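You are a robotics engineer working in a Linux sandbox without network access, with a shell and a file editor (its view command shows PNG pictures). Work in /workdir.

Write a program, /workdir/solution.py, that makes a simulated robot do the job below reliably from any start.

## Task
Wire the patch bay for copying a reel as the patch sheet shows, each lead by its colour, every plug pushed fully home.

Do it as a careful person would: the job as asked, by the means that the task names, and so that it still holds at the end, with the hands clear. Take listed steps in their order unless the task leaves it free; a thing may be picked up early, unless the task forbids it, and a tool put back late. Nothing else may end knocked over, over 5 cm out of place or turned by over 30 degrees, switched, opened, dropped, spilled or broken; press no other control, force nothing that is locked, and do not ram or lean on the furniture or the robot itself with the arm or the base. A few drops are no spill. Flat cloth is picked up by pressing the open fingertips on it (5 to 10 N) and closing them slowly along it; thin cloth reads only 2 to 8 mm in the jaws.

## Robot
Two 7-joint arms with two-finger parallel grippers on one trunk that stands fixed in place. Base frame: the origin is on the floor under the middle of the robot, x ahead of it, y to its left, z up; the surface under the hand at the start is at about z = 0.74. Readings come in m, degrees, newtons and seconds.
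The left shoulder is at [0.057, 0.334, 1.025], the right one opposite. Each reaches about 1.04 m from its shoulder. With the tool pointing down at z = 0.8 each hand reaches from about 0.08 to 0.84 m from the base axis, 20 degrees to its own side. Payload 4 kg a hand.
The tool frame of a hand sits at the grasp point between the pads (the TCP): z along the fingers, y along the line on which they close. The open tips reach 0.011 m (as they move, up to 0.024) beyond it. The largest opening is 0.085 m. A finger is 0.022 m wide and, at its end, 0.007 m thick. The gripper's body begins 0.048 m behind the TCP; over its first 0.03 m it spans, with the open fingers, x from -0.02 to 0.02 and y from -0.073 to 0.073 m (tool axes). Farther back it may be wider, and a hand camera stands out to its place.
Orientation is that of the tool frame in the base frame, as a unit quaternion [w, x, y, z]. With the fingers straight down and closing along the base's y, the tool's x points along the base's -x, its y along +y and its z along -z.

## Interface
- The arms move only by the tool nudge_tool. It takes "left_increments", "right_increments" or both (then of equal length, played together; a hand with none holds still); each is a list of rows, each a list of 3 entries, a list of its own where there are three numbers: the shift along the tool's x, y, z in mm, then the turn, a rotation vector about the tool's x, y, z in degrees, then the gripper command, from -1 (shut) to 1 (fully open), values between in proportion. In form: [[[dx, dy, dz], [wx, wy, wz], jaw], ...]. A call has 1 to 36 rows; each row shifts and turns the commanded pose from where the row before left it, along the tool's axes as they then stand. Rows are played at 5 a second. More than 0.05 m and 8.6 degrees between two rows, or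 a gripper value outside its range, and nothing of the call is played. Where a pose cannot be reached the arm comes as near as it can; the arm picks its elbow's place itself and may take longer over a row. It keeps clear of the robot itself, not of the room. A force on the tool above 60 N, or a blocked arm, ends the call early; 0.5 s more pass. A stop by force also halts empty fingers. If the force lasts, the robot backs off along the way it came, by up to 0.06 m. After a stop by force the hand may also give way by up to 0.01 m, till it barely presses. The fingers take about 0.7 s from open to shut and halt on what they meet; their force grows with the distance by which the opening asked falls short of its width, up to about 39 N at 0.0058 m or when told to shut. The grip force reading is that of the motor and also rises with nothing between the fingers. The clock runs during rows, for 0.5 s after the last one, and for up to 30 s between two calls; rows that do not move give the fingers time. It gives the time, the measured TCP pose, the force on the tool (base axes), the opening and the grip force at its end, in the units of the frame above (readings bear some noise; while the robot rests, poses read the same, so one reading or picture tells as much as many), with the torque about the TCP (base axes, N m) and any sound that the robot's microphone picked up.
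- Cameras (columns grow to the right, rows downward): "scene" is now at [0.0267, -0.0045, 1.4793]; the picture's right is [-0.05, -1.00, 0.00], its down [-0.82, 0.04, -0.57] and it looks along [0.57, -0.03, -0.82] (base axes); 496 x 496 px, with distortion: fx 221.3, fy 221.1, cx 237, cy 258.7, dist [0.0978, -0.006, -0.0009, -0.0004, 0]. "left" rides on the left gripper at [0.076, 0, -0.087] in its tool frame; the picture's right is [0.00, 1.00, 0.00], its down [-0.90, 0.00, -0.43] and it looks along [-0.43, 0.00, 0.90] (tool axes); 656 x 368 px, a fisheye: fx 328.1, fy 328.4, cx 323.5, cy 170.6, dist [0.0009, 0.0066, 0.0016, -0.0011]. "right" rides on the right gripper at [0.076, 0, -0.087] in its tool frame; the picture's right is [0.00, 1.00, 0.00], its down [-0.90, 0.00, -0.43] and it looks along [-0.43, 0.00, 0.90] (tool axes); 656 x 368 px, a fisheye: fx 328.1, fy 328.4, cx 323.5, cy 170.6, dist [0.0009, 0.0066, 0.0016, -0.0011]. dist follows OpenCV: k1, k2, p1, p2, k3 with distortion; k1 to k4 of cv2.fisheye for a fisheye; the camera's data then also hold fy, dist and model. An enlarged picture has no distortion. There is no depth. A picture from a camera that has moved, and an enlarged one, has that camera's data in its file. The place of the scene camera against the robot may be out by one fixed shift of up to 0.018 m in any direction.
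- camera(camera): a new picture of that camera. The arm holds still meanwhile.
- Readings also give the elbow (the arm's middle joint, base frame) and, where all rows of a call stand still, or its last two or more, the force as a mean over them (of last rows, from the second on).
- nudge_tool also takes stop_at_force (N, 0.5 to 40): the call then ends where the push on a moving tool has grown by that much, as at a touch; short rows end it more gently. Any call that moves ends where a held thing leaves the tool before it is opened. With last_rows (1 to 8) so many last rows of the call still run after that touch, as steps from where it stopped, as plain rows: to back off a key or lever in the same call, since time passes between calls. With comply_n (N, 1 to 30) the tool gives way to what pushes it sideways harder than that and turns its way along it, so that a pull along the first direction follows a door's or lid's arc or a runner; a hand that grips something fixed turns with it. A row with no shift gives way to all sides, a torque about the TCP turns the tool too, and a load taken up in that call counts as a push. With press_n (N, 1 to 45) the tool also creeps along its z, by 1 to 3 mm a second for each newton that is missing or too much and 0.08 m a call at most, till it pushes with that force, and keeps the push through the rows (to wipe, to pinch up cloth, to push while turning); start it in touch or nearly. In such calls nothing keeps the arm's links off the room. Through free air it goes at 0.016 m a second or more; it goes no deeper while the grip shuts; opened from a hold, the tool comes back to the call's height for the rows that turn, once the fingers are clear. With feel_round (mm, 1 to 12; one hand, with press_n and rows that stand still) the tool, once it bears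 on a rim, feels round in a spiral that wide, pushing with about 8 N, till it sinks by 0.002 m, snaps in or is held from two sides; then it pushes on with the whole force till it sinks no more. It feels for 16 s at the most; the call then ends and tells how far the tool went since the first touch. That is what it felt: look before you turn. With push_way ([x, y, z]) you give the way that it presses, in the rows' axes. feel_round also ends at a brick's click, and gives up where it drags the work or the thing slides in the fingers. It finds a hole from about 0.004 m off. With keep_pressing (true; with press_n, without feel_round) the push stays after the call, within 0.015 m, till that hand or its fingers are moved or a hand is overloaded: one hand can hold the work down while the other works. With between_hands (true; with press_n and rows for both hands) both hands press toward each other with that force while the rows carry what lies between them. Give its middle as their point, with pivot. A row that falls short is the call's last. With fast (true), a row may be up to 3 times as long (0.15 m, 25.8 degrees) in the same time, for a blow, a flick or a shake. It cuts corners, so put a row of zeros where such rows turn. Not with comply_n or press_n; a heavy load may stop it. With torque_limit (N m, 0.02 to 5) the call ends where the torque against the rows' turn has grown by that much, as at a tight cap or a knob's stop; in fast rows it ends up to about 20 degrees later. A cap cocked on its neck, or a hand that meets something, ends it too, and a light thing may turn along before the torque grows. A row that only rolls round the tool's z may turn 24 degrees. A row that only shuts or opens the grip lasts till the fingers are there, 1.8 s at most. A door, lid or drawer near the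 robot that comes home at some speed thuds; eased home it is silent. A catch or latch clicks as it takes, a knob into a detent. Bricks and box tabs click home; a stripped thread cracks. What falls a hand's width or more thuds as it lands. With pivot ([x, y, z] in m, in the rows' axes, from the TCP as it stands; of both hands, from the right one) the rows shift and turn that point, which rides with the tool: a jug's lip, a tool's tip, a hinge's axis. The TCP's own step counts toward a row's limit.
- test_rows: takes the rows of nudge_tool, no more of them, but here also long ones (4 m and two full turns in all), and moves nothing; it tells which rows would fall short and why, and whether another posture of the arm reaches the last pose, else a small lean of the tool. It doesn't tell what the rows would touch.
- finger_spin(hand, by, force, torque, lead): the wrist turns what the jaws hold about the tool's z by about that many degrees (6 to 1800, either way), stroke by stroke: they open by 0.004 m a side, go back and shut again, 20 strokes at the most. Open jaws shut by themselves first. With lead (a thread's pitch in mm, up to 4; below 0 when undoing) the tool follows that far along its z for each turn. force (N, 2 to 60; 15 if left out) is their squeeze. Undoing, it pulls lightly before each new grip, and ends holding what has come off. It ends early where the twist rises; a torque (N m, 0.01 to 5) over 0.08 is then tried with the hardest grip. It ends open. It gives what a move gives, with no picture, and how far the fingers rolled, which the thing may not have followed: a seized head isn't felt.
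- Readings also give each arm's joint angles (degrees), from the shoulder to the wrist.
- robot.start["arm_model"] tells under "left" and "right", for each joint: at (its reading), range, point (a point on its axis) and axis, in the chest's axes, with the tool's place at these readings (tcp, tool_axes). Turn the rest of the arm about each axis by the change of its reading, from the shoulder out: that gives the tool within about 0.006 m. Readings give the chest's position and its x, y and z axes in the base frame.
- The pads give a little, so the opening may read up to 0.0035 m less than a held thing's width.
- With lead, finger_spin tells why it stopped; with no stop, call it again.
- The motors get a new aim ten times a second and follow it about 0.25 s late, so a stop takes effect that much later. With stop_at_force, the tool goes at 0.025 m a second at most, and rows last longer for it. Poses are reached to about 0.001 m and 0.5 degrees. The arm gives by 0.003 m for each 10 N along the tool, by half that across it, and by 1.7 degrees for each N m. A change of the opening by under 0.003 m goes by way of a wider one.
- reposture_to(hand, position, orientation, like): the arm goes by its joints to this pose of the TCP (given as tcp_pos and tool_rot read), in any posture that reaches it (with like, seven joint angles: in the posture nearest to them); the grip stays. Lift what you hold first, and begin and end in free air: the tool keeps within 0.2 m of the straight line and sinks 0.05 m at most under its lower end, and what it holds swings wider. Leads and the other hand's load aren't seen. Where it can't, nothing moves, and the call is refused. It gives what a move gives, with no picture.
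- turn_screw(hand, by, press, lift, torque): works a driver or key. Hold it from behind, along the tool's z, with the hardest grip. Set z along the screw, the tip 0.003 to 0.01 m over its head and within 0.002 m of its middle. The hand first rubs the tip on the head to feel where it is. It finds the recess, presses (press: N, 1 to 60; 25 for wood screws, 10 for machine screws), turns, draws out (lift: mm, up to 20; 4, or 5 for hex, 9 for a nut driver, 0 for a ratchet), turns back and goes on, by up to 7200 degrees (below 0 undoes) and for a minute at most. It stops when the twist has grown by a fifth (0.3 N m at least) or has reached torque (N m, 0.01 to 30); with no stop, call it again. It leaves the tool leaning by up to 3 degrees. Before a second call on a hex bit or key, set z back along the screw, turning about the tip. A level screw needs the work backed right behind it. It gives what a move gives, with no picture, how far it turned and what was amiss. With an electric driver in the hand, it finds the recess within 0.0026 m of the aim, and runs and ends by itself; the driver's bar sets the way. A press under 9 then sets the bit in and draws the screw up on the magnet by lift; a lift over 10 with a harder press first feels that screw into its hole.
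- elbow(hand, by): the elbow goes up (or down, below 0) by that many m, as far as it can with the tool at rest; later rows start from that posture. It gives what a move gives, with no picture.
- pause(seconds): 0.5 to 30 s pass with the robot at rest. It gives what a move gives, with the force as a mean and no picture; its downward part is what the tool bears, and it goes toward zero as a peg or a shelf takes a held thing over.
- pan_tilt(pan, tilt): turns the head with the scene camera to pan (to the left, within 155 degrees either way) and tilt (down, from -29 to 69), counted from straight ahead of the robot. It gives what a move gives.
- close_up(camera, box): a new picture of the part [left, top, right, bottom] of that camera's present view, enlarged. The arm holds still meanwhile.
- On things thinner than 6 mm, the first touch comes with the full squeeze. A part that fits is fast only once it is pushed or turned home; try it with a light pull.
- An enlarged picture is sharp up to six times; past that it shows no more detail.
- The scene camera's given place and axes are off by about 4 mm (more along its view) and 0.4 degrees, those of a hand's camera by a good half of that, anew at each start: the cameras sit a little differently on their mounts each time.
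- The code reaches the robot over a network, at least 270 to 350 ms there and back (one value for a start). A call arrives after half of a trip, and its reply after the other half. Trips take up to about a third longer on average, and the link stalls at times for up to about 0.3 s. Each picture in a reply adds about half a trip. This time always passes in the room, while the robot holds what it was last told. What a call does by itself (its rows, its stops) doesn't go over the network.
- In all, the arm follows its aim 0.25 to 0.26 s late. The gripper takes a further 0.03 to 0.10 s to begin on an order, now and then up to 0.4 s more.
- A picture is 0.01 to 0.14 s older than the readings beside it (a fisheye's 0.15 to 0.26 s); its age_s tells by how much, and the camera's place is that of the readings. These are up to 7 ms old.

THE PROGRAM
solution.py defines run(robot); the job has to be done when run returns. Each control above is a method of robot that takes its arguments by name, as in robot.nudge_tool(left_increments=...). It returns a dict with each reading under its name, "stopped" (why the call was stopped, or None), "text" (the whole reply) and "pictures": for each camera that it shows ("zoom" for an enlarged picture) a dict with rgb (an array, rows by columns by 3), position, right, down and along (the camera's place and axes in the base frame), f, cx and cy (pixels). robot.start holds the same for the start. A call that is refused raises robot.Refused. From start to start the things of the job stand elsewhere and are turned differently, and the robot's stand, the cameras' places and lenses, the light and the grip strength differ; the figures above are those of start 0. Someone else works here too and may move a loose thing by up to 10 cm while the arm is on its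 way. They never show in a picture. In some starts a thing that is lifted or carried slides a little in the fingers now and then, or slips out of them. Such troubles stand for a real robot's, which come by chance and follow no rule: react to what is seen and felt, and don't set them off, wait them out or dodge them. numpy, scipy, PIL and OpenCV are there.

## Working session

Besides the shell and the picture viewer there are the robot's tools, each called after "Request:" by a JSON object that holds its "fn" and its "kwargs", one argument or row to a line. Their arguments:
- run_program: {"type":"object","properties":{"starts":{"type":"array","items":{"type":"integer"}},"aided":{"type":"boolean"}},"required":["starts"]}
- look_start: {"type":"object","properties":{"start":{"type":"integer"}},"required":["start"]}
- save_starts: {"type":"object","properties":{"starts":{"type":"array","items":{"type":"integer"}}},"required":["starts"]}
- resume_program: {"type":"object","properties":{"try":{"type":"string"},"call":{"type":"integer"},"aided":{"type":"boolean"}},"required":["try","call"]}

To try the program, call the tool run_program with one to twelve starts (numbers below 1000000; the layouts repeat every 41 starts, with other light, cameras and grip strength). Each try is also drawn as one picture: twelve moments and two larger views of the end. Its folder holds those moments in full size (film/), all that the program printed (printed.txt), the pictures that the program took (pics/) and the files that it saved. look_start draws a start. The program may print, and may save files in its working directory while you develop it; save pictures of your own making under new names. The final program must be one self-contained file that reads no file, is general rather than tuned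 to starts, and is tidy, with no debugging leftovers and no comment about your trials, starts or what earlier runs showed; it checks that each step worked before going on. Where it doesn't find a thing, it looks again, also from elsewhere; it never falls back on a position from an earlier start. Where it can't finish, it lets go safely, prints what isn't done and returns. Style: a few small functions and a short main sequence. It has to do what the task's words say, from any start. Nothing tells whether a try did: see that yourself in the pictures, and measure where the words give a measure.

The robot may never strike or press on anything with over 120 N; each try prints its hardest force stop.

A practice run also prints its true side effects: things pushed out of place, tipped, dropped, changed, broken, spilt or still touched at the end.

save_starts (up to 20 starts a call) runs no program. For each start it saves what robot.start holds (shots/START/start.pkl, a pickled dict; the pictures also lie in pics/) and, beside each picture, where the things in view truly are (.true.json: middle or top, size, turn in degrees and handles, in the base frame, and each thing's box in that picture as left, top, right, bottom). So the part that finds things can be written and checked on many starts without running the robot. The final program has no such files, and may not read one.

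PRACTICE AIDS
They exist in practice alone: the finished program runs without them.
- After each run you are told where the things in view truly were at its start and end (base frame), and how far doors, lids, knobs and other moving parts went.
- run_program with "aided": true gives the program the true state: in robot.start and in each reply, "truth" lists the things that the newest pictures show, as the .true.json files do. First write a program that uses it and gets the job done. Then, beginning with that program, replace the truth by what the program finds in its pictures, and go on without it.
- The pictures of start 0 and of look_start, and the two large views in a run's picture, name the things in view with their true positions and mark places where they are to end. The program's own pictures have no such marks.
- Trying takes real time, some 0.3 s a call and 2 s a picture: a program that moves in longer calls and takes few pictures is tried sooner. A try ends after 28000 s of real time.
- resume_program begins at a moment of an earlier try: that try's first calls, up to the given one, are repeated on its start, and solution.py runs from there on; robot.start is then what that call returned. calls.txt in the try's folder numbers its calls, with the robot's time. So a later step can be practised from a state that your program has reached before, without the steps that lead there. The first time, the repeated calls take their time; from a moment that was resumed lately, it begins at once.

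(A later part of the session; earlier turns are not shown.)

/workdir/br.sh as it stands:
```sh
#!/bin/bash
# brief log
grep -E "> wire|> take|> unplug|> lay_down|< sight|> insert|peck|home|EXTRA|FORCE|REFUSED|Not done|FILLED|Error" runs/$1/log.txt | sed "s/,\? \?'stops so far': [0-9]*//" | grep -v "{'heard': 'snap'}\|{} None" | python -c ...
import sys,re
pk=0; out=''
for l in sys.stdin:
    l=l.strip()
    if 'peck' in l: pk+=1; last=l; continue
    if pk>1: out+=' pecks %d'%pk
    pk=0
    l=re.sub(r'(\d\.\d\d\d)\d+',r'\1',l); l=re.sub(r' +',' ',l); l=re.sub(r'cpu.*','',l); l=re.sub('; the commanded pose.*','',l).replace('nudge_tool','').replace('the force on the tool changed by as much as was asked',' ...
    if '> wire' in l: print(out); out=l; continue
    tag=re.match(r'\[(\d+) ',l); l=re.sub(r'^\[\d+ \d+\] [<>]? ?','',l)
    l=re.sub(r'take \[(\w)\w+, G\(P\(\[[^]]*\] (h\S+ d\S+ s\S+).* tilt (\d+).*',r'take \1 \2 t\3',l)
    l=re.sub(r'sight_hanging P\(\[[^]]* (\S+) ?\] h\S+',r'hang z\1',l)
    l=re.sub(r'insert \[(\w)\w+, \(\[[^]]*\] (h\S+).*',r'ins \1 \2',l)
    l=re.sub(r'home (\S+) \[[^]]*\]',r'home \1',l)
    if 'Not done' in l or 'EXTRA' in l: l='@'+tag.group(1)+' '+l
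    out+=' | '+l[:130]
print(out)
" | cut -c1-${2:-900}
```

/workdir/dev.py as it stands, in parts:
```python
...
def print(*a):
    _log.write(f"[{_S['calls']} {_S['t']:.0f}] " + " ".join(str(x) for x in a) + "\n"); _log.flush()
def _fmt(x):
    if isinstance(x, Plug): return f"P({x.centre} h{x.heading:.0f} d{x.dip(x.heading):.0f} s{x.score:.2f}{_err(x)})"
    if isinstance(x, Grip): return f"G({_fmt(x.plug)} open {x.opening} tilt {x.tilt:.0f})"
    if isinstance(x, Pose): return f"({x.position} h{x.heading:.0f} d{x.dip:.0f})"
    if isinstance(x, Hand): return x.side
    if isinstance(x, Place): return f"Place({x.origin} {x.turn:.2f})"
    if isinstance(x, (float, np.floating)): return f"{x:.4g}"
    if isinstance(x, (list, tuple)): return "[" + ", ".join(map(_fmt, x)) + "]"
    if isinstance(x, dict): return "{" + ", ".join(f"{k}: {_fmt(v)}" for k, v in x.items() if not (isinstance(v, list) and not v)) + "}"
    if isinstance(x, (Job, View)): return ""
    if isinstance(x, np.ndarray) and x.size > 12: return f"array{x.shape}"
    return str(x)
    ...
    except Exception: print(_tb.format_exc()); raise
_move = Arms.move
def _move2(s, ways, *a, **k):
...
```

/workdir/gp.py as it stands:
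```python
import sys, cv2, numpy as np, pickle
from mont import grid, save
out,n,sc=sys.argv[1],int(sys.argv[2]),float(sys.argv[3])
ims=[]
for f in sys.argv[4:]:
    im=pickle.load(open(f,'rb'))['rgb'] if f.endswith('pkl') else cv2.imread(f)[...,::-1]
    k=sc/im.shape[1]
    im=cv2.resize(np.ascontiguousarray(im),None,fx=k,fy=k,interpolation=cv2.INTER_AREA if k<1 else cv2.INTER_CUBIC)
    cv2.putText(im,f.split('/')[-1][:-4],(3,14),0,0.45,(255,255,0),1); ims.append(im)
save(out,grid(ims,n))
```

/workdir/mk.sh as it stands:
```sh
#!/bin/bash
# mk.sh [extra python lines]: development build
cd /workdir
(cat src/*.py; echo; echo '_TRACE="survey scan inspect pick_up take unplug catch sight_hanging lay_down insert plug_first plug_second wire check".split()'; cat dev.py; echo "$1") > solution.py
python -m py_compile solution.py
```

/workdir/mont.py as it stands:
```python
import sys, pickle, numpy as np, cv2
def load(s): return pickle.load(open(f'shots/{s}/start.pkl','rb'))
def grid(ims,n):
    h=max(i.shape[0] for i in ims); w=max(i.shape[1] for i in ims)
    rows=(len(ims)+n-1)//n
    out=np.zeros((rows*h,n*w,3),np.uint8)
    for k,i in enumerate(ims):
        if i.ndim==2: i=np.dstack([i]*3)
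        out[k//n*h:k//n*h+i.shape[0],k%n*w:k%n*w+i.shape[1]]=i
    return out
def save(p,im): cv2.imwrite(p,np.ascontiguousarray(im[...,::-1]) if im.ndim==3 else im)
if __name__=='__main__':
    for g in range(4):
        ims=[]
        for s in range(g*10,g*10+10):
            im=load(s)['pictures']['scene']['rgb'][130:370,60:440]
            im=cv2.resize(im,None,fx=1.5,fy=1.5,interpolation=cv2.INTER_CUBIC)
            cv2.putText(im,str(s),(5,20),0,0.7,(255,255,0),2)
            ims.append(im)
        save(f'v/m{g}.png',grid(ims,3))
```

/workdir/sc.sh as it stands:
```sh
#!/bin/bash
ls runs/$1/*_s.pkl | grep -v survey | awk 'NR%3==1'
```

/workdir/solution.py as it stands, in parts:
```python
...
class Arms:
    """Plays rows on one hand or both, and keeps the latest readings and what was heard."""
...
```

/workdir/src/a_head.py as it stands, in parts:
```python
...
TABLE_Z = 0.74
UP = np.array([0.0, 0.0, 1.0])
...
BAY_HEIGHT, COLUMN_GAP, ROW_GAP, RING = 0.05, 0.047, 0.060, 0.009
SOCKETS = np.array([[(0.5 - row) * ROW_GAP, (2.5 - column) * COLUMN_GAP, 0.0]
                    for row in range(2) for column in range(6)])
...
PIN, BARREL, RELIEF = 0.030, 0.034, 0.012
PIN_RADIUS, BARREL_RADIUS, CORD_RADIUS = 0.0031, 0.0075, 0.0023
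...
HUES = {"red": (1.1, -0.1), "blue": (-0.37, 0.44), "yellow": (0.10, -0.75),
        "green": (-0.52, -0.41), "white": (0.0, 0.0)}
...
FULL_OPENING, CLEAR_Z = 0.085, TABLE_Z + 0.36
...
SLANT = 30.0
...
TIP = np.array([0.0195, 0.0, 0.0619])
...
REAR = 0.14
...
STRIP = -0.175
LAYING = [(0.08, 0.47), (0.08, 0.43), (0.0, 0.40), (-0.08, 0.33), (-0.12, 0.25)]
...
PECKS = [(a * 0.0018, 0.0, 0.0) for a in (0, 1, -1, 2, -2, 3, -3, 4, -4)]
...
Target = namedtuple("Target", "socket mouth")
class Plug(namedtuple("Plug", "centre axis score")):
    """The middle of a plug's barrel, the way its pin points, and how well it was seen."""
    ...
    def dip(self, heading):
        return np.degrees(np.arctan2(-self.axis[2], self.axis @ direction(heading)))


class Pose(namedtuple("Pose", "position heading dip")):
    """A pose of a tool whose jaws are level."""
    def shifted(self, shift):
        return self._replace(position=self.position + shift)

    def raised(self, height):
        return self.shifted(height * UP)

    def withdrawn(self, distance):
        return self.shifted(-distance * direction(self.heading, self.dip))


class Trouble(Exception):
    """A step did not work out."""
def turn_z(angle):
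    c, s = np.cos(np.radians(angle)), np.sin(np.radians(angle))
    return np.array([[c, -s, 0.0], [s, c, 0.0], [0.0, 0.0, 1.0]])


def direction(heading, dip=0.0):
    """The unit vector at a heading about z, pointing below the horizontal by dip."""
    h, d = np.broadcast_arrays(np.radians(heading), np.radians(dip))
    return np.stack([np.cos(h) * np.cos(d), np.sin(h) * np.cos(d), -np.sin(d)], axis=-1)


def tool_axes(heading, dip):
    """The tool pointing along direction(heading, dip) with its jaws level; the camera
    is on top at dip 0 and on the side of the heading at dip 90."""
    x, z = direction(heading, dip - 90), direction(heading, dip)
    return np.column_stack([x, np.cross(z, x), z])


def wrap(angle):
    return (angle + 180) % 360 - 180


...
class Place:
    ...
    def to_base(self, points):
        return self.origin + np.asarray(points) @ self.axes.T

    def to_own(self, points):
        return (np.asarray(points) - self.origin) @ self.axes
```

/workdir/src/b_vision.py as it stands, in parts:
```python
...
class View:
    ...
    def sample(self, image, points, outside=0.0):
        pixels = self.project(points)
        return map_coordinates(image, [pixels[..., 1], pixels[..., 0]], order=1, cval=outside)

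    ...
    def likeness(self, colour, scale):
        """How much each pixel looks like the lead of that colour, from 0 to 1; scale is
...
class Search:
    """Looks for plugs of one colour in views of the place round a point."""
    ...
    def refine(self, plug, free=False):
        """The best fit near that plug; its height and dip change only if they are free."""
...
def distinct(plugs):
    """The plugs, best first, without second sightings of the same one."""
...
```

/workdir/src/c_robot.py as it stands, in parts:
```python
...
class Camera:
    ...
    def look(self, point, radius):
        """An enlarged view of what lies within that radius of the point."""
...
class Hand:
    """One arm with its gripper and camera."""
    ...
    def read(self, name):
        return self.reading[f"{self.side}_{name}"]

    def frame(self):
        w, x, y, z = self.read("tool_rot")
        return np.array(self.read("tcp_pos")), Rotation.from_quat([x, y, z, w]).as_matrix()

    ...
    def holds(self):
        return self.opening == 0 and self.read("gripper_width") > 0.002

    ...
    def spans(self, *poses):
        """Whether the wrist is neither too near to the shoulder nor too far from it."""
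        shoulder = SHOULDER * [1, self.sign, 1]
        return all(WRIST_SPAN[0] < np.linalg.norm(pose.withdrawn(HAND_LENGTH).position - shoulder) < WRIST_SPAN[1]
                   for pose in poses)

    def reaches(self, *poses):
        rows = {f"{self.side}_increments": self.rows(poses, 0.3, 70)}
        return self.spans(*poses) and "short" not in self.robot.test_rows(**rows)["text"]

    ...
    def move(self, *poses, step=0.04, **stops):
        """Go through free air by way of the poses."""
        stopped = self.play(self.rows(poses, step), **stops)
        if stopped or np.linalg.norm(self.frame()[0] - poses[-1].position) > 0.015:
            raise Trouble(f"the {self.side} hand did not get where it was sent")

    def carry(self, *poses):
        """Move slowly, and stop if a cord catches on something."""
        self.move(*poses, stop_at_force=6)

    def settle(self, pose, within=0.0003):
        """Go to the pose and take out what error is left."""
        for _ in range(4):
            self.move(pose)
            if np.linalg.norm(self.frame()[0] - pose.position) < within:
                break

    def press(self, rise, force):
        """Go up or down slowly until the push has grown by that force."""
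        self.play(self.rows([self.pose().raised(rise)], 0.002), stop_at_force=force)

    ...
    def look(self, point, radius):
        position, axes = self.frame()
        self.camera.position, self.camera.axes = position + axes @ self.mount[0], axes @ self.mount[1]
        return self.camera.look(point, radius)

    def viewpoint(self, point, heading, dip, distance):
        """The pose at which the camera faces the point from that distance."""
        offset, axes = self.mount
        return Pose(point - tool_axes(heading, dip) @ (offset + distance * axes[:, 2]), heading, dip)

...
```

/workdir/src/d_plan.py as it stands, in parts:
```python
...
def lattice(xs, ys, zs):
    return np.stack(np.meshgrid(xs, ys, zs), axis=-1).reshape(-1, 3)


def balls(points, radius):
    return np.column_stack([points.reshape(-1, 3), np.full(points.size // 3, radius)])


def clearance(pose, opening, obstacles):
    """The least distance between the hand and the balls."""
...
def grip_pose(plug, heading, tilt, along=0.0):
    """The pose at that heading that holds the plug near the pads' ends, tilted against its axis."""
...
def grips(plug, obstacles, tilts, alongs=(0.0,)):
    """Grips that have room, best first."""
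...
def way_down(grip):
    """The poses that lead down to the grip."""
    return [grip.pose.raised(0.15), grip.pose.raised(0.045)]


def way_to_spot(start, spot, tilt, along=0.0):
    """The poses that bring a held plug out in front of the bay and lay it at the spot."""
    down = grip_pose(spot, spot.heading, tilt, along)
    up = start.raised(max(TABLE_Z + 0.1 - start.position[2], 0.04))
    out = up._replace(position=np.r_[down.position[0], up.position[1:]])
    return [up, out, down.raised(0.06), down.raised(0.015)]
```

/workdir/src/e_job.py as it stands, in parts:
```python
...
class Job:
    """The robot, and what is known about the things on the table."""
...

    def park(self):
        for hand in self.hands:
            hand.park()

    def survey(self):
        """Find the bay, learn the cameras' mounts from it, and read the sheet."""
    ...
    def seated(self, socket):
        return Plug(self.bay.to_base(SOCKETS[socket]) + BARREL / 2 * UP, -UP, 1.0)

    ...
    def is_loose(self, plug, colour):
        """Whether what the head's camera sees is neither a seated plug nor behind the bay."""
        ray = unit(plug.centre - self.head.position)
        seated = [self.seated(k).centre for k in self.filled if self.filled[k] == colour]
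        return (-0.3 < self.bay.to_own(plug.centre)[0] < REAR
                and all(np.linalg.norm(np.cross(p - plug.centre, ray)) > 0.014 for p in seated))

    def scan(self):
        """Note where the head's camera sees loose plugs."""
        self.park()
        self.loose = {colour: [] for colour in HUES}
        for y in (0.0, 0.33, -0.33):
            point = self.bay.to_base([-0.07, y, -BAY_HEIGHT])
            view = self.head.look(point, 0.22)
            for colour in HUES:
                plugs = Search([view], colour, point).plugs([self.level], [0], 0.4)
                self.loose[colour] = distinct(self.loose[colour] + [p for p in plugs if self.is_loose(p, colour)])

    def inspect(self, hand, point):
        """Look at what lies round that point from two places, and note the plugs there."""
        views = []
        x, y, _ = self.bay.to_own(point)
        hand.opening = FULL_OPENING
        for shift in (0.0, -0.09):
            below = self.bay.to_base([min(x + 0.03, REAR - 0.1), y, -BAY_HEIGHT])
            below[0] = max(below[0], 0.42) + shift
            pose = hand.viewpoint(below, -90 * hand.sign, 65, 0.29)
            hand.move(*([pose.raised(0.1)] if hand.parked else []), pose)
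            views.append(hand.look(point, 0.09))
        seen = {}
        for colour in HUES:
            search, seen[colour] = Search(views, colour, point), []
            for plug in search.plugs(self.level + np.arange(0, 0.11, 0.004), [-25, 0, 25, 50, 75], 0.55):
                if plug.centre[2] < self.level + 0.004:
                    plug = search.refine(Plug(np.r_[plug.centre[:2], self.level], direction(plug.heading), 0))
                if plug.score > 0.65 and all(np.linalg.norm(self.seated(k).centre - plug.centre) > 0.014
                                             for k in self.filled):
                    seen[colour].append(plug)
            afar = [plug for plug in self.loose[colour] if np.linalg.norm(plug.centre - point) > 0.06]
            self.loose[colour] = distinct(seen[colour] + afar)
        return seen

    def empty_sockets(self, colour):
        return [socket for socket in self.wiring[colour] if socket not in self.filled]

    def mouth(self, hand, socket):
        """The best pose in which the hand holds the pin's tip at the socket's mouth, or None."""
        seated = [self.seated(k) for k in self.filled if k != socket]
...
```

View /workdir/v/a.png

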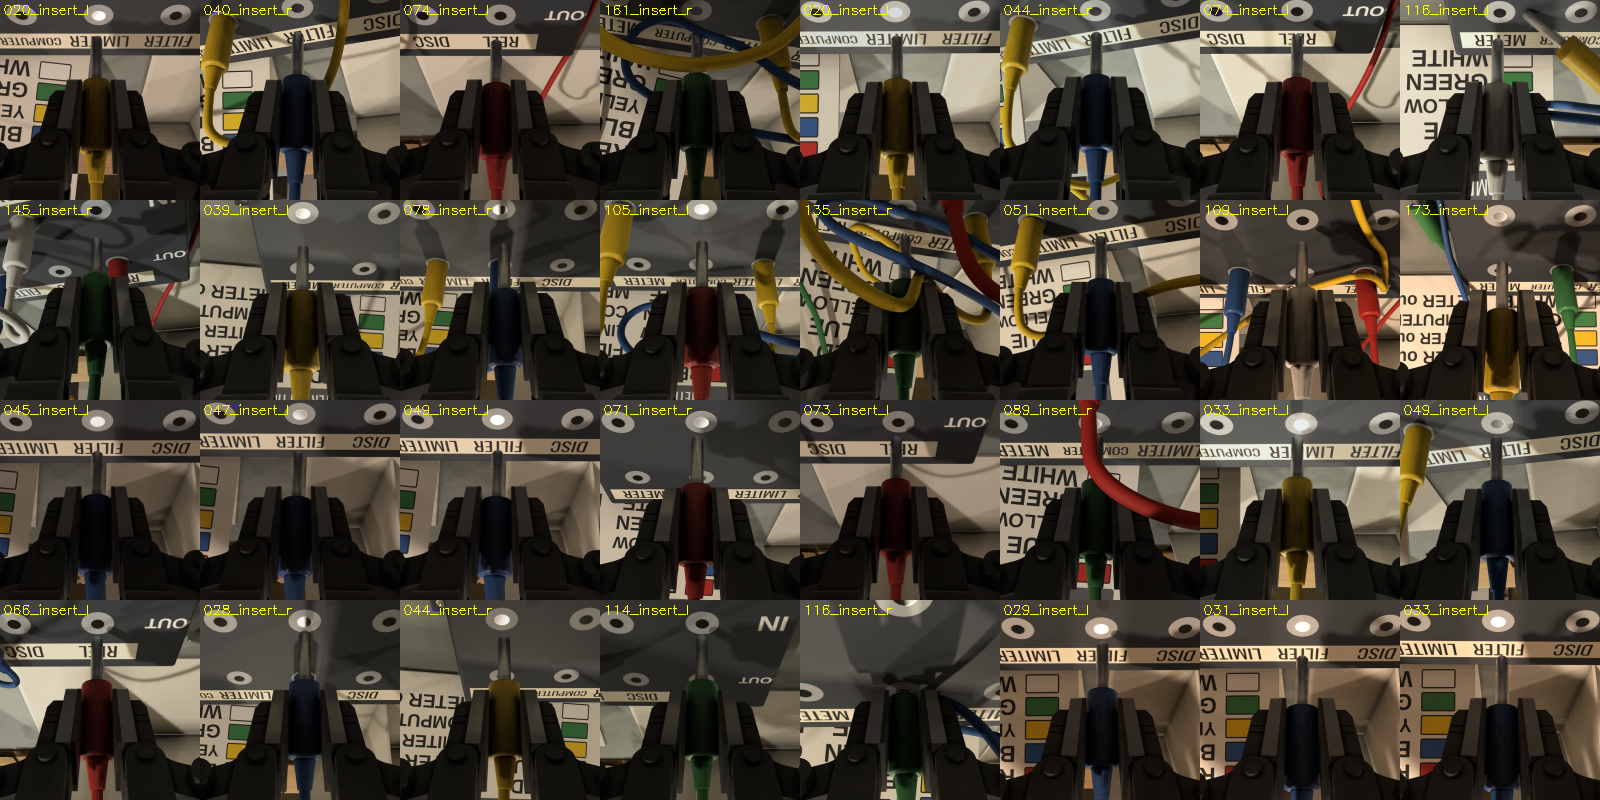

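```bash
cd /workdir; python - <<'E'
old=open('old_onehand.py').read()
head=old[:old.index("    def scan(self):")]
head=head.replace('''    def park(self):
        for hand in self.hands:
            hand.park()
''','''    def park(self, but=None):
        for hand in self.hands:
            if hand is not but:
                hand.park()
''')
new=head+'''    def scan(self):
        """Note where the head's camera sees loose plugs and, in front of the bay, cords."""
        self.park()
        self.loose, self.cords = {colour: [] for colour in HUES}, {colour: [] for colour in HUES}
        strip = self.bay.to_base(lattice(np.arange(-0.24, -0.1, 0.003), np.arange(-0.35, 0.35, 0.003), [-0.047]))
        for y in (0.0, 0.33, -0.33):
            point = self.bay.to_base([-0.07, y, -BAY_HEIGHT])
            view = self.head.look(point, 0.22)
            for colour in HUES:
                search = Search([view], colour, point)
                plugs = [plug for plug in search.plugs([self.level], [0], 0.4) if self.is_loose(plug, colour)]
                self.loose[colour] = distinct(self.loose[colour] + plugs)
                self.cords[colour] += list(strip[view.sample(search.likeness[0], strip) > 0.6])

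    def inspect(self, hand, point):
        """Look at what lies round that point from two places, and note the plugs there."""
        self.park(but=hand)
        hand.opening, views = FULL_OPENING, []
        x, y, _ = self.bay.to_own(point)
        below = self.bay.to_base([min(x + 0.03, REAR - 0.1), y, -BAY_HEIGHT])
        for shift in (0.0, -0.09):
            pose = hand.viewpoint(np.r_[np.clip(below[0], 0.42, 0.68) + shift, below[1:]], -90 * hand.sign, 65, 0.31)
            with suppress(Trouble):
                hand.move(*([pose.raised(0.1)] if hand.parked else []), pose)
            views.append(hand.look(point, 0.09))
        seen = {}
        for colour in HUES:
            search, seen[colour] = Search(views, colour, point), []
            for plug in search.plugs(self.level + np.arange(0, 0.11, 0.004), [-25, 0, 25, 50, 75], 0.55):
                if plug.centre[2] < self.level + 0.004:
                    plug = search.refine(Plug(np.r_[plug.centre[:2], self.level], direction(plug.heading), 0))
                if plug.score > 0.65 and all(np.linalg.norm(self.seated(k).centre - plug.centre) > 0.014
                                             for k in self.filled):
                    seen[colour].append(plug)
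            afar = [plug for plug in self.loose[colour] if np.linalg.norm(plug.centre - point) > 0.06]
            self.loose[colour] = distinct(seen[colour] + afar)
        return seen

    def empty_sockets(self, colour):
        return [socket for socket in self.wiring[colour] if socket not in self.filled]

    def targets(self, hand, sockets):
        """Poses in which the hand holds a pin's tip at the mouth of one of the sockets, best first."""
        options = []
        for socket, turn in product(sockets, range(120, 235, 10)):
            others = [self.seated(k) for k in self.filled if k != socket]
            obstacles = np.vstack([*map(plug_balls, others), *[balls(p.centre + 0.04 * UP, 0.003) for p in others],
                                   np.zeros((1, 4))])
            heading = self.bay.turn - turn * hand.sign
            mouth = Pose(hand.bay.to_base(SOCKETS[socket]) - tool_axes(heading, SLANT + 90) @ TIP, heading, SLANT + 90)
            room = min(clearance(mouth.raised(-PIN), 0.024, obstacles), 0.01)
            if room > 0.001 and hand.spans(mouth.raised(0.08), mouth.raised(-PIN)):
                options.append((room - abs(turn - 180) / 20000 - SOCKETS[socket][0], Target(socket, mouth)))
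        return [target for _, target in sorted(options, key=lambda option: -option[0])]

    def spots(self, colour, heading, near):
        """Places on the strip for a plug with that heading; first those near the point and free of cords."""
        clutter = np.array([p for other in HUES if other != colour for p in self.cords[other]] + [np.zeros(3)])
        near = ([self.seated(k).centre for k in self.filled if self.filled[k] == colour] + [near])[0]
        options = []
        for x, y in product((STRIP + 0.015, STRIP - 0.01), np.arange(-0.2, 0.21, 0.02)):
            spot = Plug(self.bay.to_base([x, y, BARREL_RADIUS - BAY_HEIGHT]), direction(self.bay.turn + heading), 1.0)
            line = spot.centre + np.linspace(-0.08, 0.05, 14)[:, None] * spot.axis
            room = min(np.linalg.norm(line[:, None] - clutter, axis=2).min(), 0.04)
            options.append((np.linalg.norm(near - line[3]) - 3 * room, spot))
        return [spot for _, spot in sorted(options, key=lambda option: option[0])]

    def all_grips(self, hand, plugs):
        """The hand's grips on the plugs, best first: at the slant if there is room, else from above."""
        plugs = sorted(plugs, key=lambda plug: plug.centre[0] - 0.5 * plug.score)
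        around = [self.obstacles(but=plug) for plug in plugs]
        for plug, obstacles in zip(plugs, around):
            if plug.axis[2] == 0 and abs(wrap(plug.heading + 90 * hand.sign)) < 80:
                yield from grips(plug, obstacles, [SLANT])
        for alongs in ([0.0], [-0.006, 0.012], [0.036]):
            for plug, obstacles in zip(plugs, around):
                tilts = [np.clip(dip - plug.dip(plug.heading), 50, 130) for dip in (80, 60, 100)]
                yield from grips(plug, obstacles, tilts, alongs)

    def way_to_socket(self, hand, start, target, colour):
        """The poses that bring a held plug over its socket. If the lead's other plug is loose,
        they lift it off the table and lay it down along the strip."""
        if len(self.empty_sockets(colour)) == 1:
            return [start.raised(0.15), target.mouth.raised(0.08)]
        y = SOCKETS[target.socket][1]
        laying = [Pose(self.bay.to_base([STRIP, y + aside * hand.sign, height - BAY_HEIGHT]),
                       self.bay.turn - 85 * hand.sign, SLANT) for aside, height in LAYING]
        top = laying[0].shifted([0.0, start.position[1] - laying[0].position[1], 0.0])
        return [start.raised(0.15), top, *laying, target.mouth.raised(0.07)]

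    def plan(self, hand, colour, plugs):
        """A grip on one of the plugs, a spot to put it down at unless it is gripped at the slant,
        and a target for it unless the hand can only move it; None if there is no such way."""
        targets = self.targets(hand, self.empty_sockets(colour))
        targets = [target for k, target in enumerate(targets) if sum(t.socket == target.socket for t in targets[:k]) < 2]
        options = [grip for grip in self.all_grips(hand, plugs) if hand.spans(grip.pose)][:8]
        options = [grip for grip in options if hand.reaches(*way_down(grip), grip.pose)]
        for grip in options:
            if grip.tilt == SLANT:
                ways = [(None, [grip.pose])]
            else:
                ways = [(spot, [grip.pose, *way_to_spot(grip.pose, spot, grip.tilt, grip.along),
                                grip_pose(spot, spot.heading, SLANT)])
                        for spot in self.spots(colour, -82 * hand.sign, grip.plug.centre)[:9:4] if grip.along < BARREL / 2]
            for target, (spot, way) in product(targets, ways):
                if hand.reaches(*way, *self.way_to_socket(hand, way[-1], target, colour), target.mouth.raised(-PIN)):
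                    return grip, spot, target
        for grip, heading in product(options, (180, 0)):
            spot = self.spots(colour, heading, self.bay.origin)[0]
            if hand.reaches(grip.pose, *way_to_spot(grip.pose, spot, max(grip.tilt, 60), grip.along)):
                return grip, spot, None
        return None

    def hands_for(self, plug, colour):
        """The hands that reach the plug, the better suited one first."""
        def merit(hand):
            lies_well = abs(wrap(plug.heading + 90 * hand.sign)) < 70
            return bool(self.targets(hand, self.empty_sockets(colour))), lies_well, hand.sign * plug.centre[1]

        able = [hand for hand in self.hands
                if any(hand.spans(grip_pose(plug, plug.heading, tilt)) for tilt in (60, 80, 100))]
        return sorted(able, key=merit, reverse=True)

    def find(self, colour):
        """A hand, and its plan for a loose plug of that colour."""
        for rough in self.loose[colour][:3]:
            for hand in self.hands_for(rough, colour):
                plugs = self.inspect(hand, rough.centre)[colour][:2]
                if not plugs:
                    break
                plan = self.plan(hand, colour, plugs)
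                if plan:
                    return hand, *plan
        raise Trouble(f"no {colour} plug can be found that a hand can grip")

    def take(self, hand, grip, colour):
        """Go down to the plug, see that it is still there, and grip it."""
        hand.opening = grip.opening + 0.015
        hand.move(*way_down(grip))
        now = Search([hand.look(grip.plug.centre, 0.05)], colour, grip.plug.centre).refine(grip.plug)
        print("  relook", round(now.score, 2), 1000 * (now.centre - grip.plug.centre), wrap(now.heading - grip.plug.heading))
        if now.score < 0.5 or np.linalg.norm(now.centre - grip.plug.centre) > 0.005:
            raise Trouble(f"the {colour} plug has moved")
        hand.opening = grip.opening
        hand.settle(grip.pose.raised(0.018), 0.0006)
        hand.press(-0.021 if grip.plug.axis[2] == 0 else -0.019, 3)
        self.close(hand, 0.004 if grip.along > BARREL / 2 else 0.012)

    def close(self, hand, least=0.012):
        if not least < hand.grip(0.0) < 0.0165:
            hand.grip(0.026)
            raise Trouble(f"the {hand.side} hand has no clean grip on the plug")

    def put_down(self, hand, spot, tilt, along=0.0):
        """Lay the held plug down at the spot."""
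        *above, near = way_to_spot(hand.pose(), spot, tilt, along)
        hand.carry(*above, near)
        hand.press(-0.018, 3)

    def regrip(self, hand, spot, colour):
        """Tilt the hand to the slant with the plug lying loose between the pads, and grip again."""
        hand.grip(0.019)
        hand.move(*[grip_pose(spot, spot.heading, tilt).raised(0.003) for tilt in np.linspace(hand.pose().dip, SLANT, 5)])
        search = Search([hand.look(spot.centre, 0.05)], colour, spot.centre)
        shifts = np.arange(-0.025, 0.0255, 0.001)[:, None] * spot.axis
        scores = search.scores(spot.centre + shifts, np.broadcast_to(spot.axis, shifts.shape))
        print("  relook", round(scores.max(), 2), scores.argmax() - 25)
        if scores.max() < 0.35:
            raise Trouble(f"the {colour} plug does not lie between the pads")
        hand.settle(grip_pose(spot, spot.heading, SLANT).shifted(shifts[scores.argmax()]).raised(0.003), 0.0006)
        hand.press(-0.006, 3)
        self.close(hand)

    def touch(self, hand, mouth, offset, above, below):
        """Lower the pin beside the socket's middle until it meets something; gives its height there."""
        hand.settle(mouth.raised(above).shifted(turn_z(mouth.heading) @ offset))
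        hand.press(-above - below, 9)
        print("peck", offset, round(1000 * (hand.frame()[0][2] - mouth.position[2]), 1), hand.read("force"))
        return hand.frame()[0][2] - mouth.position[2]

    def stir(self, hand, mouth, radius):
        """Sweep the cords away from the socket with the pin."""
        spiral = [mouth.raised(0.002).shifted(min(2 * part, 1) * radius * direction(720 * part))
                  for part in np.linspace(0, 1, 20)]
        with suppress(Trouble):
            hand.carry(*spiral)

    def find_socket(self, hand, mouth):
        """Peck round the socket until the pin goes in."""
        for offset in PECKS:
            hand.move(hand.pose().raised(max(mouth.position[2] + 0.003 - hand.frame()[0][2], 0.003)))
            if self.touch(hand, mouth, offset, hand.frame()[0][2] - mouth.position[2], 0.012) < -0.007:
                return True
        return False

    def snaps(self, hand):
        """Push the plug down; tells whether it was heard to snap home."""
        hand.press(-0.028, 30)
        print("home", round(1000 * (hand.frame()[0][2] - self.bay.origin[2]), 1), hand.read("force"), hand.sounds)
        return "snap" in hand.sounds

    def insert(self, hand, mouth):
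        """Push the held plug home. If it stops short, grip it higher or clear the cords away."""
        for radius in (0.0, 0.013, 0.02):
            height = self.touch(hand, mouth, (0.0, 0.007, 0.0), 0.016, 0.02)
            if height < -0.017 or not hand.holds():
                break
            surface, hand.sounds = mouth.raised(height), ""
            if radius:
                self.stir(hand, surface, radius)
            hand.look(hand.frame()[0] - 0.04 * UP, 0.06)
            if not self.find_socket(hand, surface):
                break
            if self.snaps(hand):
                return
            if not radius:
                hand.grip(0.022)
                hand.move(hand.pose().raised(0.007))
                self.close(hand)
                mouth = mouth.raised(0.007)
                if self.snaps(hand):
                    return
            hand.press(mouth.position[2] + 0.016 - hand.frame()[0][2], 25)
        raise Trouble("the plug does not go home")

    def plug_in(self, hand, target, colour):
        *way, last = self.way_to_socket(hand, hand.pose(), target, colour)
        hand.move(*way, step=0.016)
        hand.carry(last, target.mouth.raised(0.02))
        self.insert(hand, target.mouth)
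        self.filled[target.socket] = colour

    def let_go(self, hand, colour):
        """Put down the plug if it is still loose in the hand, open and come away."""
        with suppress(Trouble):
            if hand.holds() and hand.frame()[0][2] > TABLE_Z + 0.045 and "snap" not in hand.sounds:
                self.put_down(hand, self.spots(colour, -82 * hand.sign, hand.frame()[0])[0], 45)
        hand.grip(max(hand.opening, 0.026))
        with suppress(Trouble):
            pose = hand.pose()
            hand.move(pose.withdrawn(0.09) if pose.dip > 60 else pose.raised(0.1), step=0.025)
        hand.sounds = ""

    def fetch(self, colour):
        """Bring a loose plug of that colour into its socket, or at least to a better place."""
        hand, grip, spot, target = self.find(colour)
        try:
            self.take(hand, grip, colour)
            if spot:
                self.put_down(hand, spot, grip.tilt if target else max(grip.tilt, 60), grip.along)
            if spot and target:
                self.regrip(hand, spot, colour)
            if target:
                self.plug_in(hand, target, colour)
        finally:
            self.let_go(hand, colour)

    def lay_anew(self, colour):
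        """Draw out the one plug of a lead that is in, lay the other one down by it, and plug it in again."""
        socket, = set(self.wiring[colour]) & set(self.filled)
        self.park()
        hands = sorted(self.hands, key=lambda hand: -hand.sign * self.seated(socket).centre[1])
        options = [(hand, target) for hand in hands for target in self.targets(hand, [socket])]
        if not options:
            raise Trouble(f"no hand reaches socket {socket}")
        hand, target = options[0]
        hand.opening, home = 0.026, target.mouth.raised(0.003 - PIN)
        try:
            hand.move(home.withdrawn(0.08).raised(0.12), home.withdrawn(0.08))
            hand.carry(home)
            self.close(hand)
            del self.filled[socket]
            hand.press(PIN + 0.01, 35)
            hand.carry(*self.way_to_socket(hand, hand.pose().raised(-0.1), target, colour)[:2])
            self.plug_in(hand, target, colour)
        finally:
            self.let_go(hand, colour)

    def next_lead(self, tries):
        """The unfinished lead that has been tried least; of those, the one that lies nearest."""
        nearest = {colour: min([plug.centre[0] for plug in self.loose[colour][:2]] + [9]) for colour in HUES}
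        return min((colour for colour in HUES if self.empty_sockets(colour)),
                   key=lambda colour: (tries[colour], nearest[colour] + (colour == "white")), default=None)

    def wire(self, colour):
        """Plug in both ends of the lead, or leave it after a few tries."""
        for attempt in range(5):
            if not self.empty_sockets(colour):
                break
            try:
                if attempt == 3 and len(self.empty_sockets(colour)) == 1:
                    self.lay_anew(colour)
                else:
                    self.fetch(colour)
            except Trouble as trouble:
                print("Not done:", trouble)
            self.scan()


def run(robot):
    job = Job(robot)
    job.survey()
    job.scan()
    tries = dict.fromkeys(HUES, 0)
    while (colour := job.next_lead(tries)) and tries[colour] < 1:
        tries[colour] += 1
        job.wire(colour)
    print("FILLED", len(job.filled))
'''
new=new.replace('''        *above, near = way_to_spot(hand.pose(), spot, tilt, along)
        hand.carry(*above, near)
''','''        hand.carry(*way_to_spot(hand.pose(), spot, tilt, along))
''')
open('src/e_job.py','w').write(new)
d=open('dev.py').read()
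a=d.index("_move = Arms.move")
d=d[:a]+'''_move = Hand.move
def _move2(s, *p, **k):
    try: _move(s, *p, **k)
    except Trouble:
        print("  SHORT", s.side, _fmt(s.pose()), "for", _fmt(p[-1]), np.round(s.read("joint angles")).astype(int))
        print("  TEXT", " ".join(l for l in s.reading["text"].splitlines() if not l.startswith(("left_", "right_", "chest", "head", "time_s")))[:500])
        raise
Hand.move = _move2
'''
d=d.replace('''G({_fmt(x.plug)} open {x.opening} tilt {x.tilt:.0f})''','''G({_fmt(x.plug)} open {x.opening} tilt {x.tilt:.0f} along {x.along})''')
d=d.replace('''    if isinstance(x, Pose): return''','''    if isinstance(x, Target): return f"T({x.socket} h{x.mouth.heading:.0f})"
    if isinstance(x, Pose): return''')
open('dev.py','w').write(d)
m=open('mk.sh').read()
import re
m=re.sub(r'_TRACE="[^"]*"','_TRACE="survey scan inspect take put_down regrip plug_in insert stir let_go fetch lay_anew wire check"',m)
open('mk.sh','w').write(m)
open('br.sh','w').write(r'''#!/bin/bash
# brief log
python - "$@" <<'P'
import sys,re
for run in sys.argv[1].split(','):
  pk=0; out=run
  for l in open(f'/workdir/runs/{run}/log.txt'):
    m=re.match(r'\[(\d+) (\d+)\] +(.*)',l)
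    if not m:
        if 'Error' in l: out+=' | '+l.strip()[:150]
        continue
    n,t,l=m.groups(); l=re.sub(r' +',' ',l); s=None
    if l.startswith('peck'): pk+=1; continue
    if l.startswith('> wire'): print(out); out=f'@{n} t{t} '+l[8:-1]; continue
    if l.startswith('> take'): s='@'+n+re.sub(r'> take \[(\w)\w+, G\(P\(\[[^]]*\] (h\S+) d(\S+) s(\S\S\S\S).* tilt (\d+) along (\S+)\).*',r' take \1 \2 d\3 s\4 t\5 a\6',l).replace(' d0 ',' ').replace(' d-0 ',' ').replace(' a0.0 ',' ').removesuffix(' a0.0')
    if l.startswith('> plug_in'): s=re.sub(r'.*T\((.*)\).*',r'to \1',l)
    if l.startswith(('> regrip','> stir','> lay_anew','> put_down','> check')): s=l.split()[1]
    if l.startswith('home'): s=f'p{pk} '+re.sub(r'\[[^]]*\] ?','',l); pk=0
    if l.startswith(('Not done','FORCE','REFUSED','SHORT','FILLED','NOTE')): s=(f'p{pk} ' if pk else '')+f'@{n} t{t} '+l[:100]; pk=0
    if l.startswith('EXTRA') and "{'heard': 'snap'}" not in l and '{} None' not in l: s=f'@{n} '+re.sub('; the commanded pose.*','',l[6:]).replace('nudge_tool','').replace('the force on the tool changed by as much as was asked','force')[:80]
    if s: out+=' | '+s
  print(out)
P
''')
E
./mk.sh '
def run(robot):
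    job = Job(_Robot(robot)); job.survey(); job.scan()
    for colour in ("yellow", "blue"): job.wire(colour)
    print("FILLED", len(job.filled))
' && echo ok
```

```text
ok
```

Request:
{"fn": "run_program", "kwargs": {
  "starts": [0,5],
  "aided": true
}}

```text
start 0: the program ran to its end; ended at 767 s after 398 calls; force stops 0; side effects: none; picture: runs/019_start0/film.png
truly, at the start (base frame, m): patch lead middle [0.495, 0.366, 0.743]; jack plug middle [0.473, 0.236, 0.747], turned 165.0 degrees; jack plug middle [0.517, 0.236, 0.747], turned 107.0 degrees; patch lead middle [0.424, -0.348, 0.743]; jack plug middle [0.415, -0.217, 0.747], turned 53.0 degrees; jack plug middle [0.459, -0.221, 0.747], turned 155.0 degrees; patch lead middle [0.359, 0.299, 0.743]; jack plug middle [0.372, 0.169, 0.747], turned 161.0 degrees; jack plug middle [0.415, 0.18, 0.747], turned 178.0 degrees; patch lead middle [0.512, -0.442, 0.743]; jack plug middle [0.485, -0.314, 0.747], turned 169.0 degrees; jack plug middle [0.529, -0.312, 0.747], turned 90.0 degrees; patch lead middle [0.627, 0.348, 0.743]; jack plug middle [0.582, 0.225, 0.747], turned 71.0 degrees; jack plug middle [0.625, 0.218, 0.747], turned 153.0 degrees; patch sheet middle [0.728, -0.297, 0.873], turned -102.0 degrees
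truly, at the end (base frame, m): patch lead middle [0.495, 0.366, 0.743]; jack plug middle [0.473, 0.236, 0.747], turned 165.0 degrees; jack plug middle [0.517, 0.236, 0.747], turned 107.0 degrees; patch lead middle [0.615, -0.009, 0.814]; jack plug middle [0.585, -0.018, 0.798], turned 44.0 degrees; jack plug middle [0.525, -0.017, 0.798], turned 2.0 degrees; patch lead middle [0.563, -0.121, 0.821]; jack plug middle [0.451, -0.161, 0.759], turned 49.0 degrees; jack plug middle [0.525, -0.159, 0.798], turned 178.0 degrees; patch lead middle [0.512, -0.442, 0.743]; jack plug middle [0.485, -0.314, 0.747], turned 169.0 degrees; jack plug middle [0.529, -0.312, 0.747], turned 90.0 degrees; patch lead middle [0.627, 0.348, 0.743]; jack plug middle [0.582, 0.225, 0.747], turned 71.0 degrees; jack plug middle [0.625, 0.218, 0.747], turned 153.0 degrees

start 5: the program crashed; ended at 28 s after 17 calls; force stops 0; side effects: none; picture: runs/019_start5/film.png
truly, at the start (base frame, m): patch lead middle [0.666, 0.377, 0.743]; jack plug middle [0.617, 0.256, 0.747], turned 153.0 degrees; jack plug middle [0.66, 0.246, 0.747], turned 86.0 degrees; patch lead middle [0.477, -0.358, 0.742]; jack plug middle [0.532, -0.239, 0.747], turned -34.0 degrees; jack plug middle [0.568, -0.264, 0.747], turned -34.0 degrees; patch lead middle [0.578, 0.155, 0.743]; jack plug middle [0.555, 0.027, 0.747], turned 154.0 degrees; jack plug middle [0.598, 0.026, 0.747], turned 158.0 degrees; patch lead middle [0.67, -0.447, 0.743]; jack plug middle [0.686, -0.316, 0.747], turned 150.0 degrees; jack plug middle [0.728, -0.329, 0.747], turned 71.0 degrees; patch lead middle [0.795, 0.378, 0.743]; jack plug middle [0.755, 0.253, 0.747], turned 73.0 degrees; jack plug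 middle [0.798, 0.247, 0.747], turned 155.0 degrees
truly, at the end (base frame, m): patch lead middle [0.666, 0.377, 0.743]; jack plug middle [0.617, 0.256, 0.747], turned 153.0 degrees; jack plug middle [0.66, 0.246, 0.747], turned 86.0 degrees; patch lead middle [0.477, -0.358, 0.742]; jack plug middle [0.532, -0.239, 0.747], turned -34.0 degrees; jack plug middle [0.568, -0.264, 0.747], turned -34.0 degrees; patch lead middle [0.578, 0.155, 0.743]; jack plug middle [0.555, 0.027, 0.747], turned 154.0 degrees; jack plug middle [0.598, 0.026, 0.747], turned 158.0 degrees; patch lead middle [0.67, -0.447, 0.743]; jack plug middle [0.686, -0.316, 0.747], turned 150.0 degrees; jack plug middle [0.728, -0.329, 0.747], turned 71.0 degrees; patch lead middle [0.795, 0.378, 0.743]; jack plug middle [0.755, 0.253, 0.747], turned 73.0 degrees; jack plug middle [0.798, 0.247, 0.747], turned 155.0 degrees; patch sheet middle [0.89, -0.31, 0.873], turned -93.0 degrees
Traceback (most recent call last):
  File "solution.py", line 1113, in run
    job = Job(_Robot(robot)); job.survey(); job.scan()
                              ~~~~~~~~~~^^
  File "solution.py", line 1071, in g
    try: r = f(*a, **k)
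             ~^^^^^^^^^
  File "solution.py", line 657, in survey
    self.calibrate(hand, rough)
    ~~~~~~~~~~~~~~^^^^^^^^^^^^^
  File "solution.py", line 1097, in _cal2
    def _cal2(s, h, b): _cal(s, h, b); print("  cal", _fmt(h.bay), h.camera.correction, h.camera.grey)
                        ~~~~^^^^^^^^^
  File "solution.py", line 673, in calibrate
    hand.move(hand.viewpoint(bay.origin, bay.turn - heading * hand.sign, dip, distance))
    ~~~~~~~~~^^^^^^^^^^^^^^^^^^^^^^^^^^^^^^^^^^^^^^^^^^^^^^^^^^^^^^^^^^^^^^^^^^^^^^^^^^^
  File "solution.py", line 1105, in _move2
    try: _move(s, *p, **k)
         ~~~~~^^^^^^^^^^^^
  File "solution.py", line 499, in move
    raise Trouble(f"the {self.side} hand did not get where it was sent")
<run_path>.Trouble: the left hand did not get where it was sent
```

```bash
cd /workdir; ./br.sh 019_start0; tail -8 runs/019_start5/log.txt | cut -c1-400; python gp.py v/a.png 4 400 $(./sc.sh 019_start0)
```

```text
019_start0
@41 t66 yellow | @53 take l h-74 s0.99 t30 | to 11 h-180 | p2 home 34.8 snap | @96 take r h151 d25 s0.98 t55 | put_down | regrip | @111 t192 Not done: the yellow plug does not lie between the pads | @129 take r h179 s0.97 t80 | put_down | regrip | @144 t243 Not done: the yellow plug does not lie between the pads | lay_anew | @153  {'heard': 'pop'} None | to 11 h180 | p2 home 43.1  | p0 home 36.4  | stir | p2 home 31.7 snap | @206 t398 Not done: no yellow plug can be found that a hand can grip
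@211 t404 blue | @224 take r h84 s0.97 t30 | to 8 h180 | p2 home 35.0 snap | @266 take r h-152 d6 s0.97 t74 | put_down | regrip | @281 t529 Not done: the blue plug does not lie between the pads | @299 take r h121 d3 s0.98 t77 | put_down | regrip | @313 t580 Not done: the blue plug does not lie between the pads | lay_anew | @321 t599 FORCE right [0.0, 3.1, 0.5] [0.5107, -0.0182, 0.8264] | @322  {'heard': 'pop'} None | to 8 h180 | p2 home 37.6 snap | @359 take r h-176 d-5 s0.96 t85 | put_down | regrip | to 2 h180 | p2 home 30.8 snap | @398 t765 FILLED 3
[4 3] > survey []
[11 14]   pic 001_survey_s
[12 17]   grip left 0.085 0.0855 0.0 ([0.3501 0.5001 1.1   ] h-90 d70) [-0.7, 0.0, -0.6] [-87  23 -64  85   2  93 114]
[14 21]   pic 002_survey_l
[16 24]   pic 003_survey_l
[17 27]   SHORT left ([ 0.678  -0.0322  0.907 ] h-115 d78) for ([ 0.6845 -0.0511  0.9014] h-136 d90) [ 24  75 -41   4  28 101  85]
[17 27]   TEXT left hand out of reach, approached as far as the arm can: row 9 (row 9: joint 4 at its end (1 is at the shoulder); short by 0.004 m and 3.0 degrees) left joints allow a turn about the tool's z of: [90.0, -260.0]
[17 27] ! survey the left hand did not get where it was sent
```

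View /workdir/v/a.png

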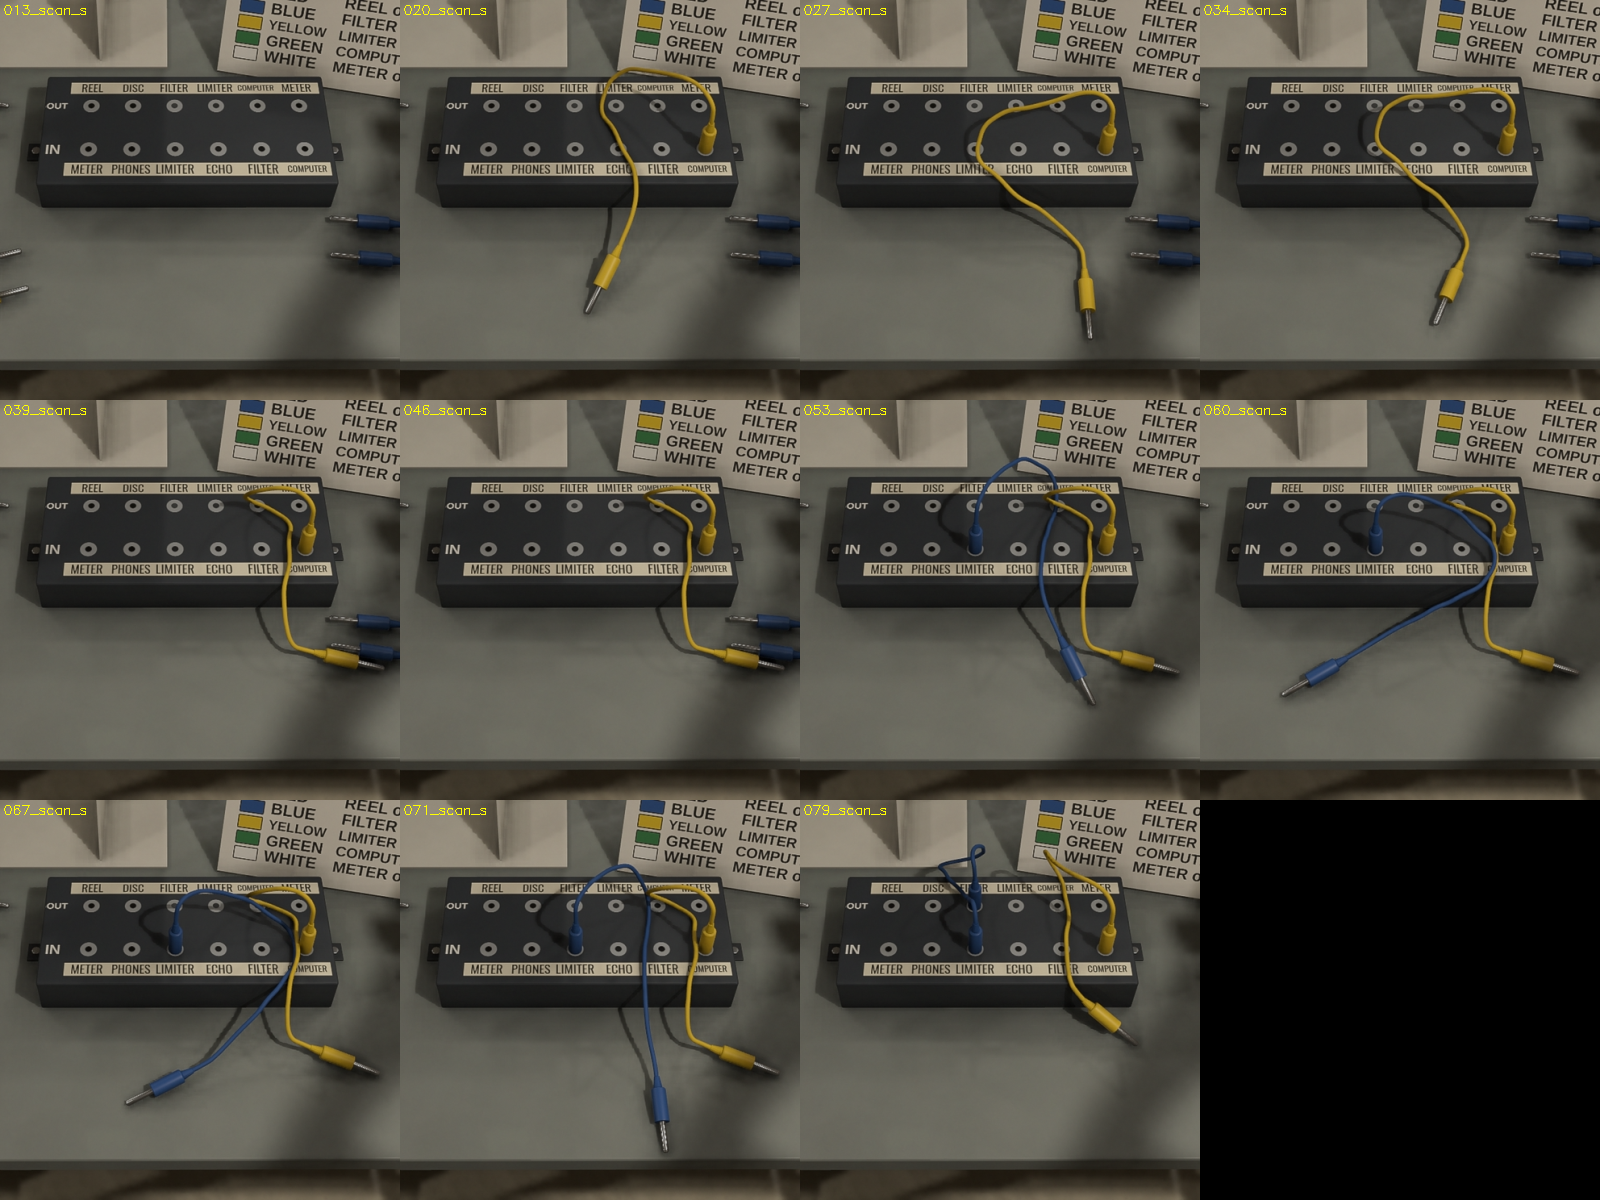

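```bash
cd /workdir; grep -A9 "> put_down" runs/019_start0/log.txt | cut -c1-220 | head -32; python gp.py v/a.png 5 320 runs/019_start0/*regrip*.pkl runs/019_start0/*take*.pkl
```

```text
[104 172] > put_down [right, P([ 0.3705 -0.1423  0.7461] h82 d0 s1.00 e[-16, -88, -9]), 55.01, 0]
[106 185] > regrip [right, P([ 0.3705 -0.1423  0.7461] h82 d0 s1.00 e[-16, -88, -9]), yellow]
[107 186]   grip right 0.019 0.0195 0.3 ([ 0.3679 -0.1546  0.7692] h82 d55) [-0.1, -0.3, 0.3] [-31  53 -44 137  16  -4  68]
[109 188]   pic 026_regrip_r
[109 188]   relook 0.21 4
[109 188] ! regrip the yellow plug does not lie between the pads
[109 188] > let_go [right, yellow]
[110 190]   grip right 0.026 0.0258 0.6 ([ 0.3687 -0.1589  0.763 ] h82 d30) [0.8, 0.4, 0.2] [-60  86 -55 132  34   5  81]
[111 192] ! fetch the yellow plug does not lie between the pads
[111 192] Not done: the yellow plug does not lie between the pads
--
[137 223] > put_down [right, P([ 0.3954 -0.1023  0.7461] h82 d0 s1.00 e[32, 36, -2]), 80, 0]
[139 235] > regrip [right, P([ 0.3954 -0.1023  0.7461] h82 d0 s1.00 e[32, 36, -2]), yellow]
[140 237]   grip right 0.019 0.0167 0.2 ([ 0.3953 -0.107   0.7658] h82 d80) [-0.1, 0.0, -0.3] [ 10  40 -24 120  24  18  32]
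[142 240]   pic 033_regrip_r
[142 240]   relook 0.18 -10
[142 240] ! regrip the yellow plug does not lie between the pads
[142 240] > let_go [right, yellow]
[143 242]   grip right 0.026 0.0266 0.1 ([ 0.3927 -0.118   0.7625] h82 d30) [-0.7, -0.4, -0.3] [-50  85 -55 130  51  -1  58]
[144 243] ! fetch the yellow plug does not lie between the pads
[144 243] Not done: the yellow plug does not lie between the pads
--
[274 508] > put_down [right, P([0.3953 0.0377 0.7461] h82 d0 s1.00 e[-128, 65, -52]), 74.34, 0]
[276 522] > regrip [right, P([0.3953 0.0377 0.7461] h82 d0 s1.00 e[-128, 65, -52]), blue]
[277 523]   grip right 0.019 0.0189 0.4 ([0.3934 0.0322 0.7696] h82 d74) [-0.9, 0.3, -0.2] [ 24  44 -25 110  23  18  20]
[279 525]   pic 059_regrip_r
[279 525]   relook 0.33 6
[279 525] ! regrip the blue plug does not lie between the pads
[279 525] > let_go [right, blue]
[280 527]   grip right 0.026 0.0256 0.0 ([0.3938 0.0206 0.7635] h82 d30) [0.0, -0.4, 0.2] [-11  70 -35 129  49 -36  38]
[281 529] ! fetch the blue plug does not lie between the pads
[281 529] Not done: the blue plug does not lie between the pads
```

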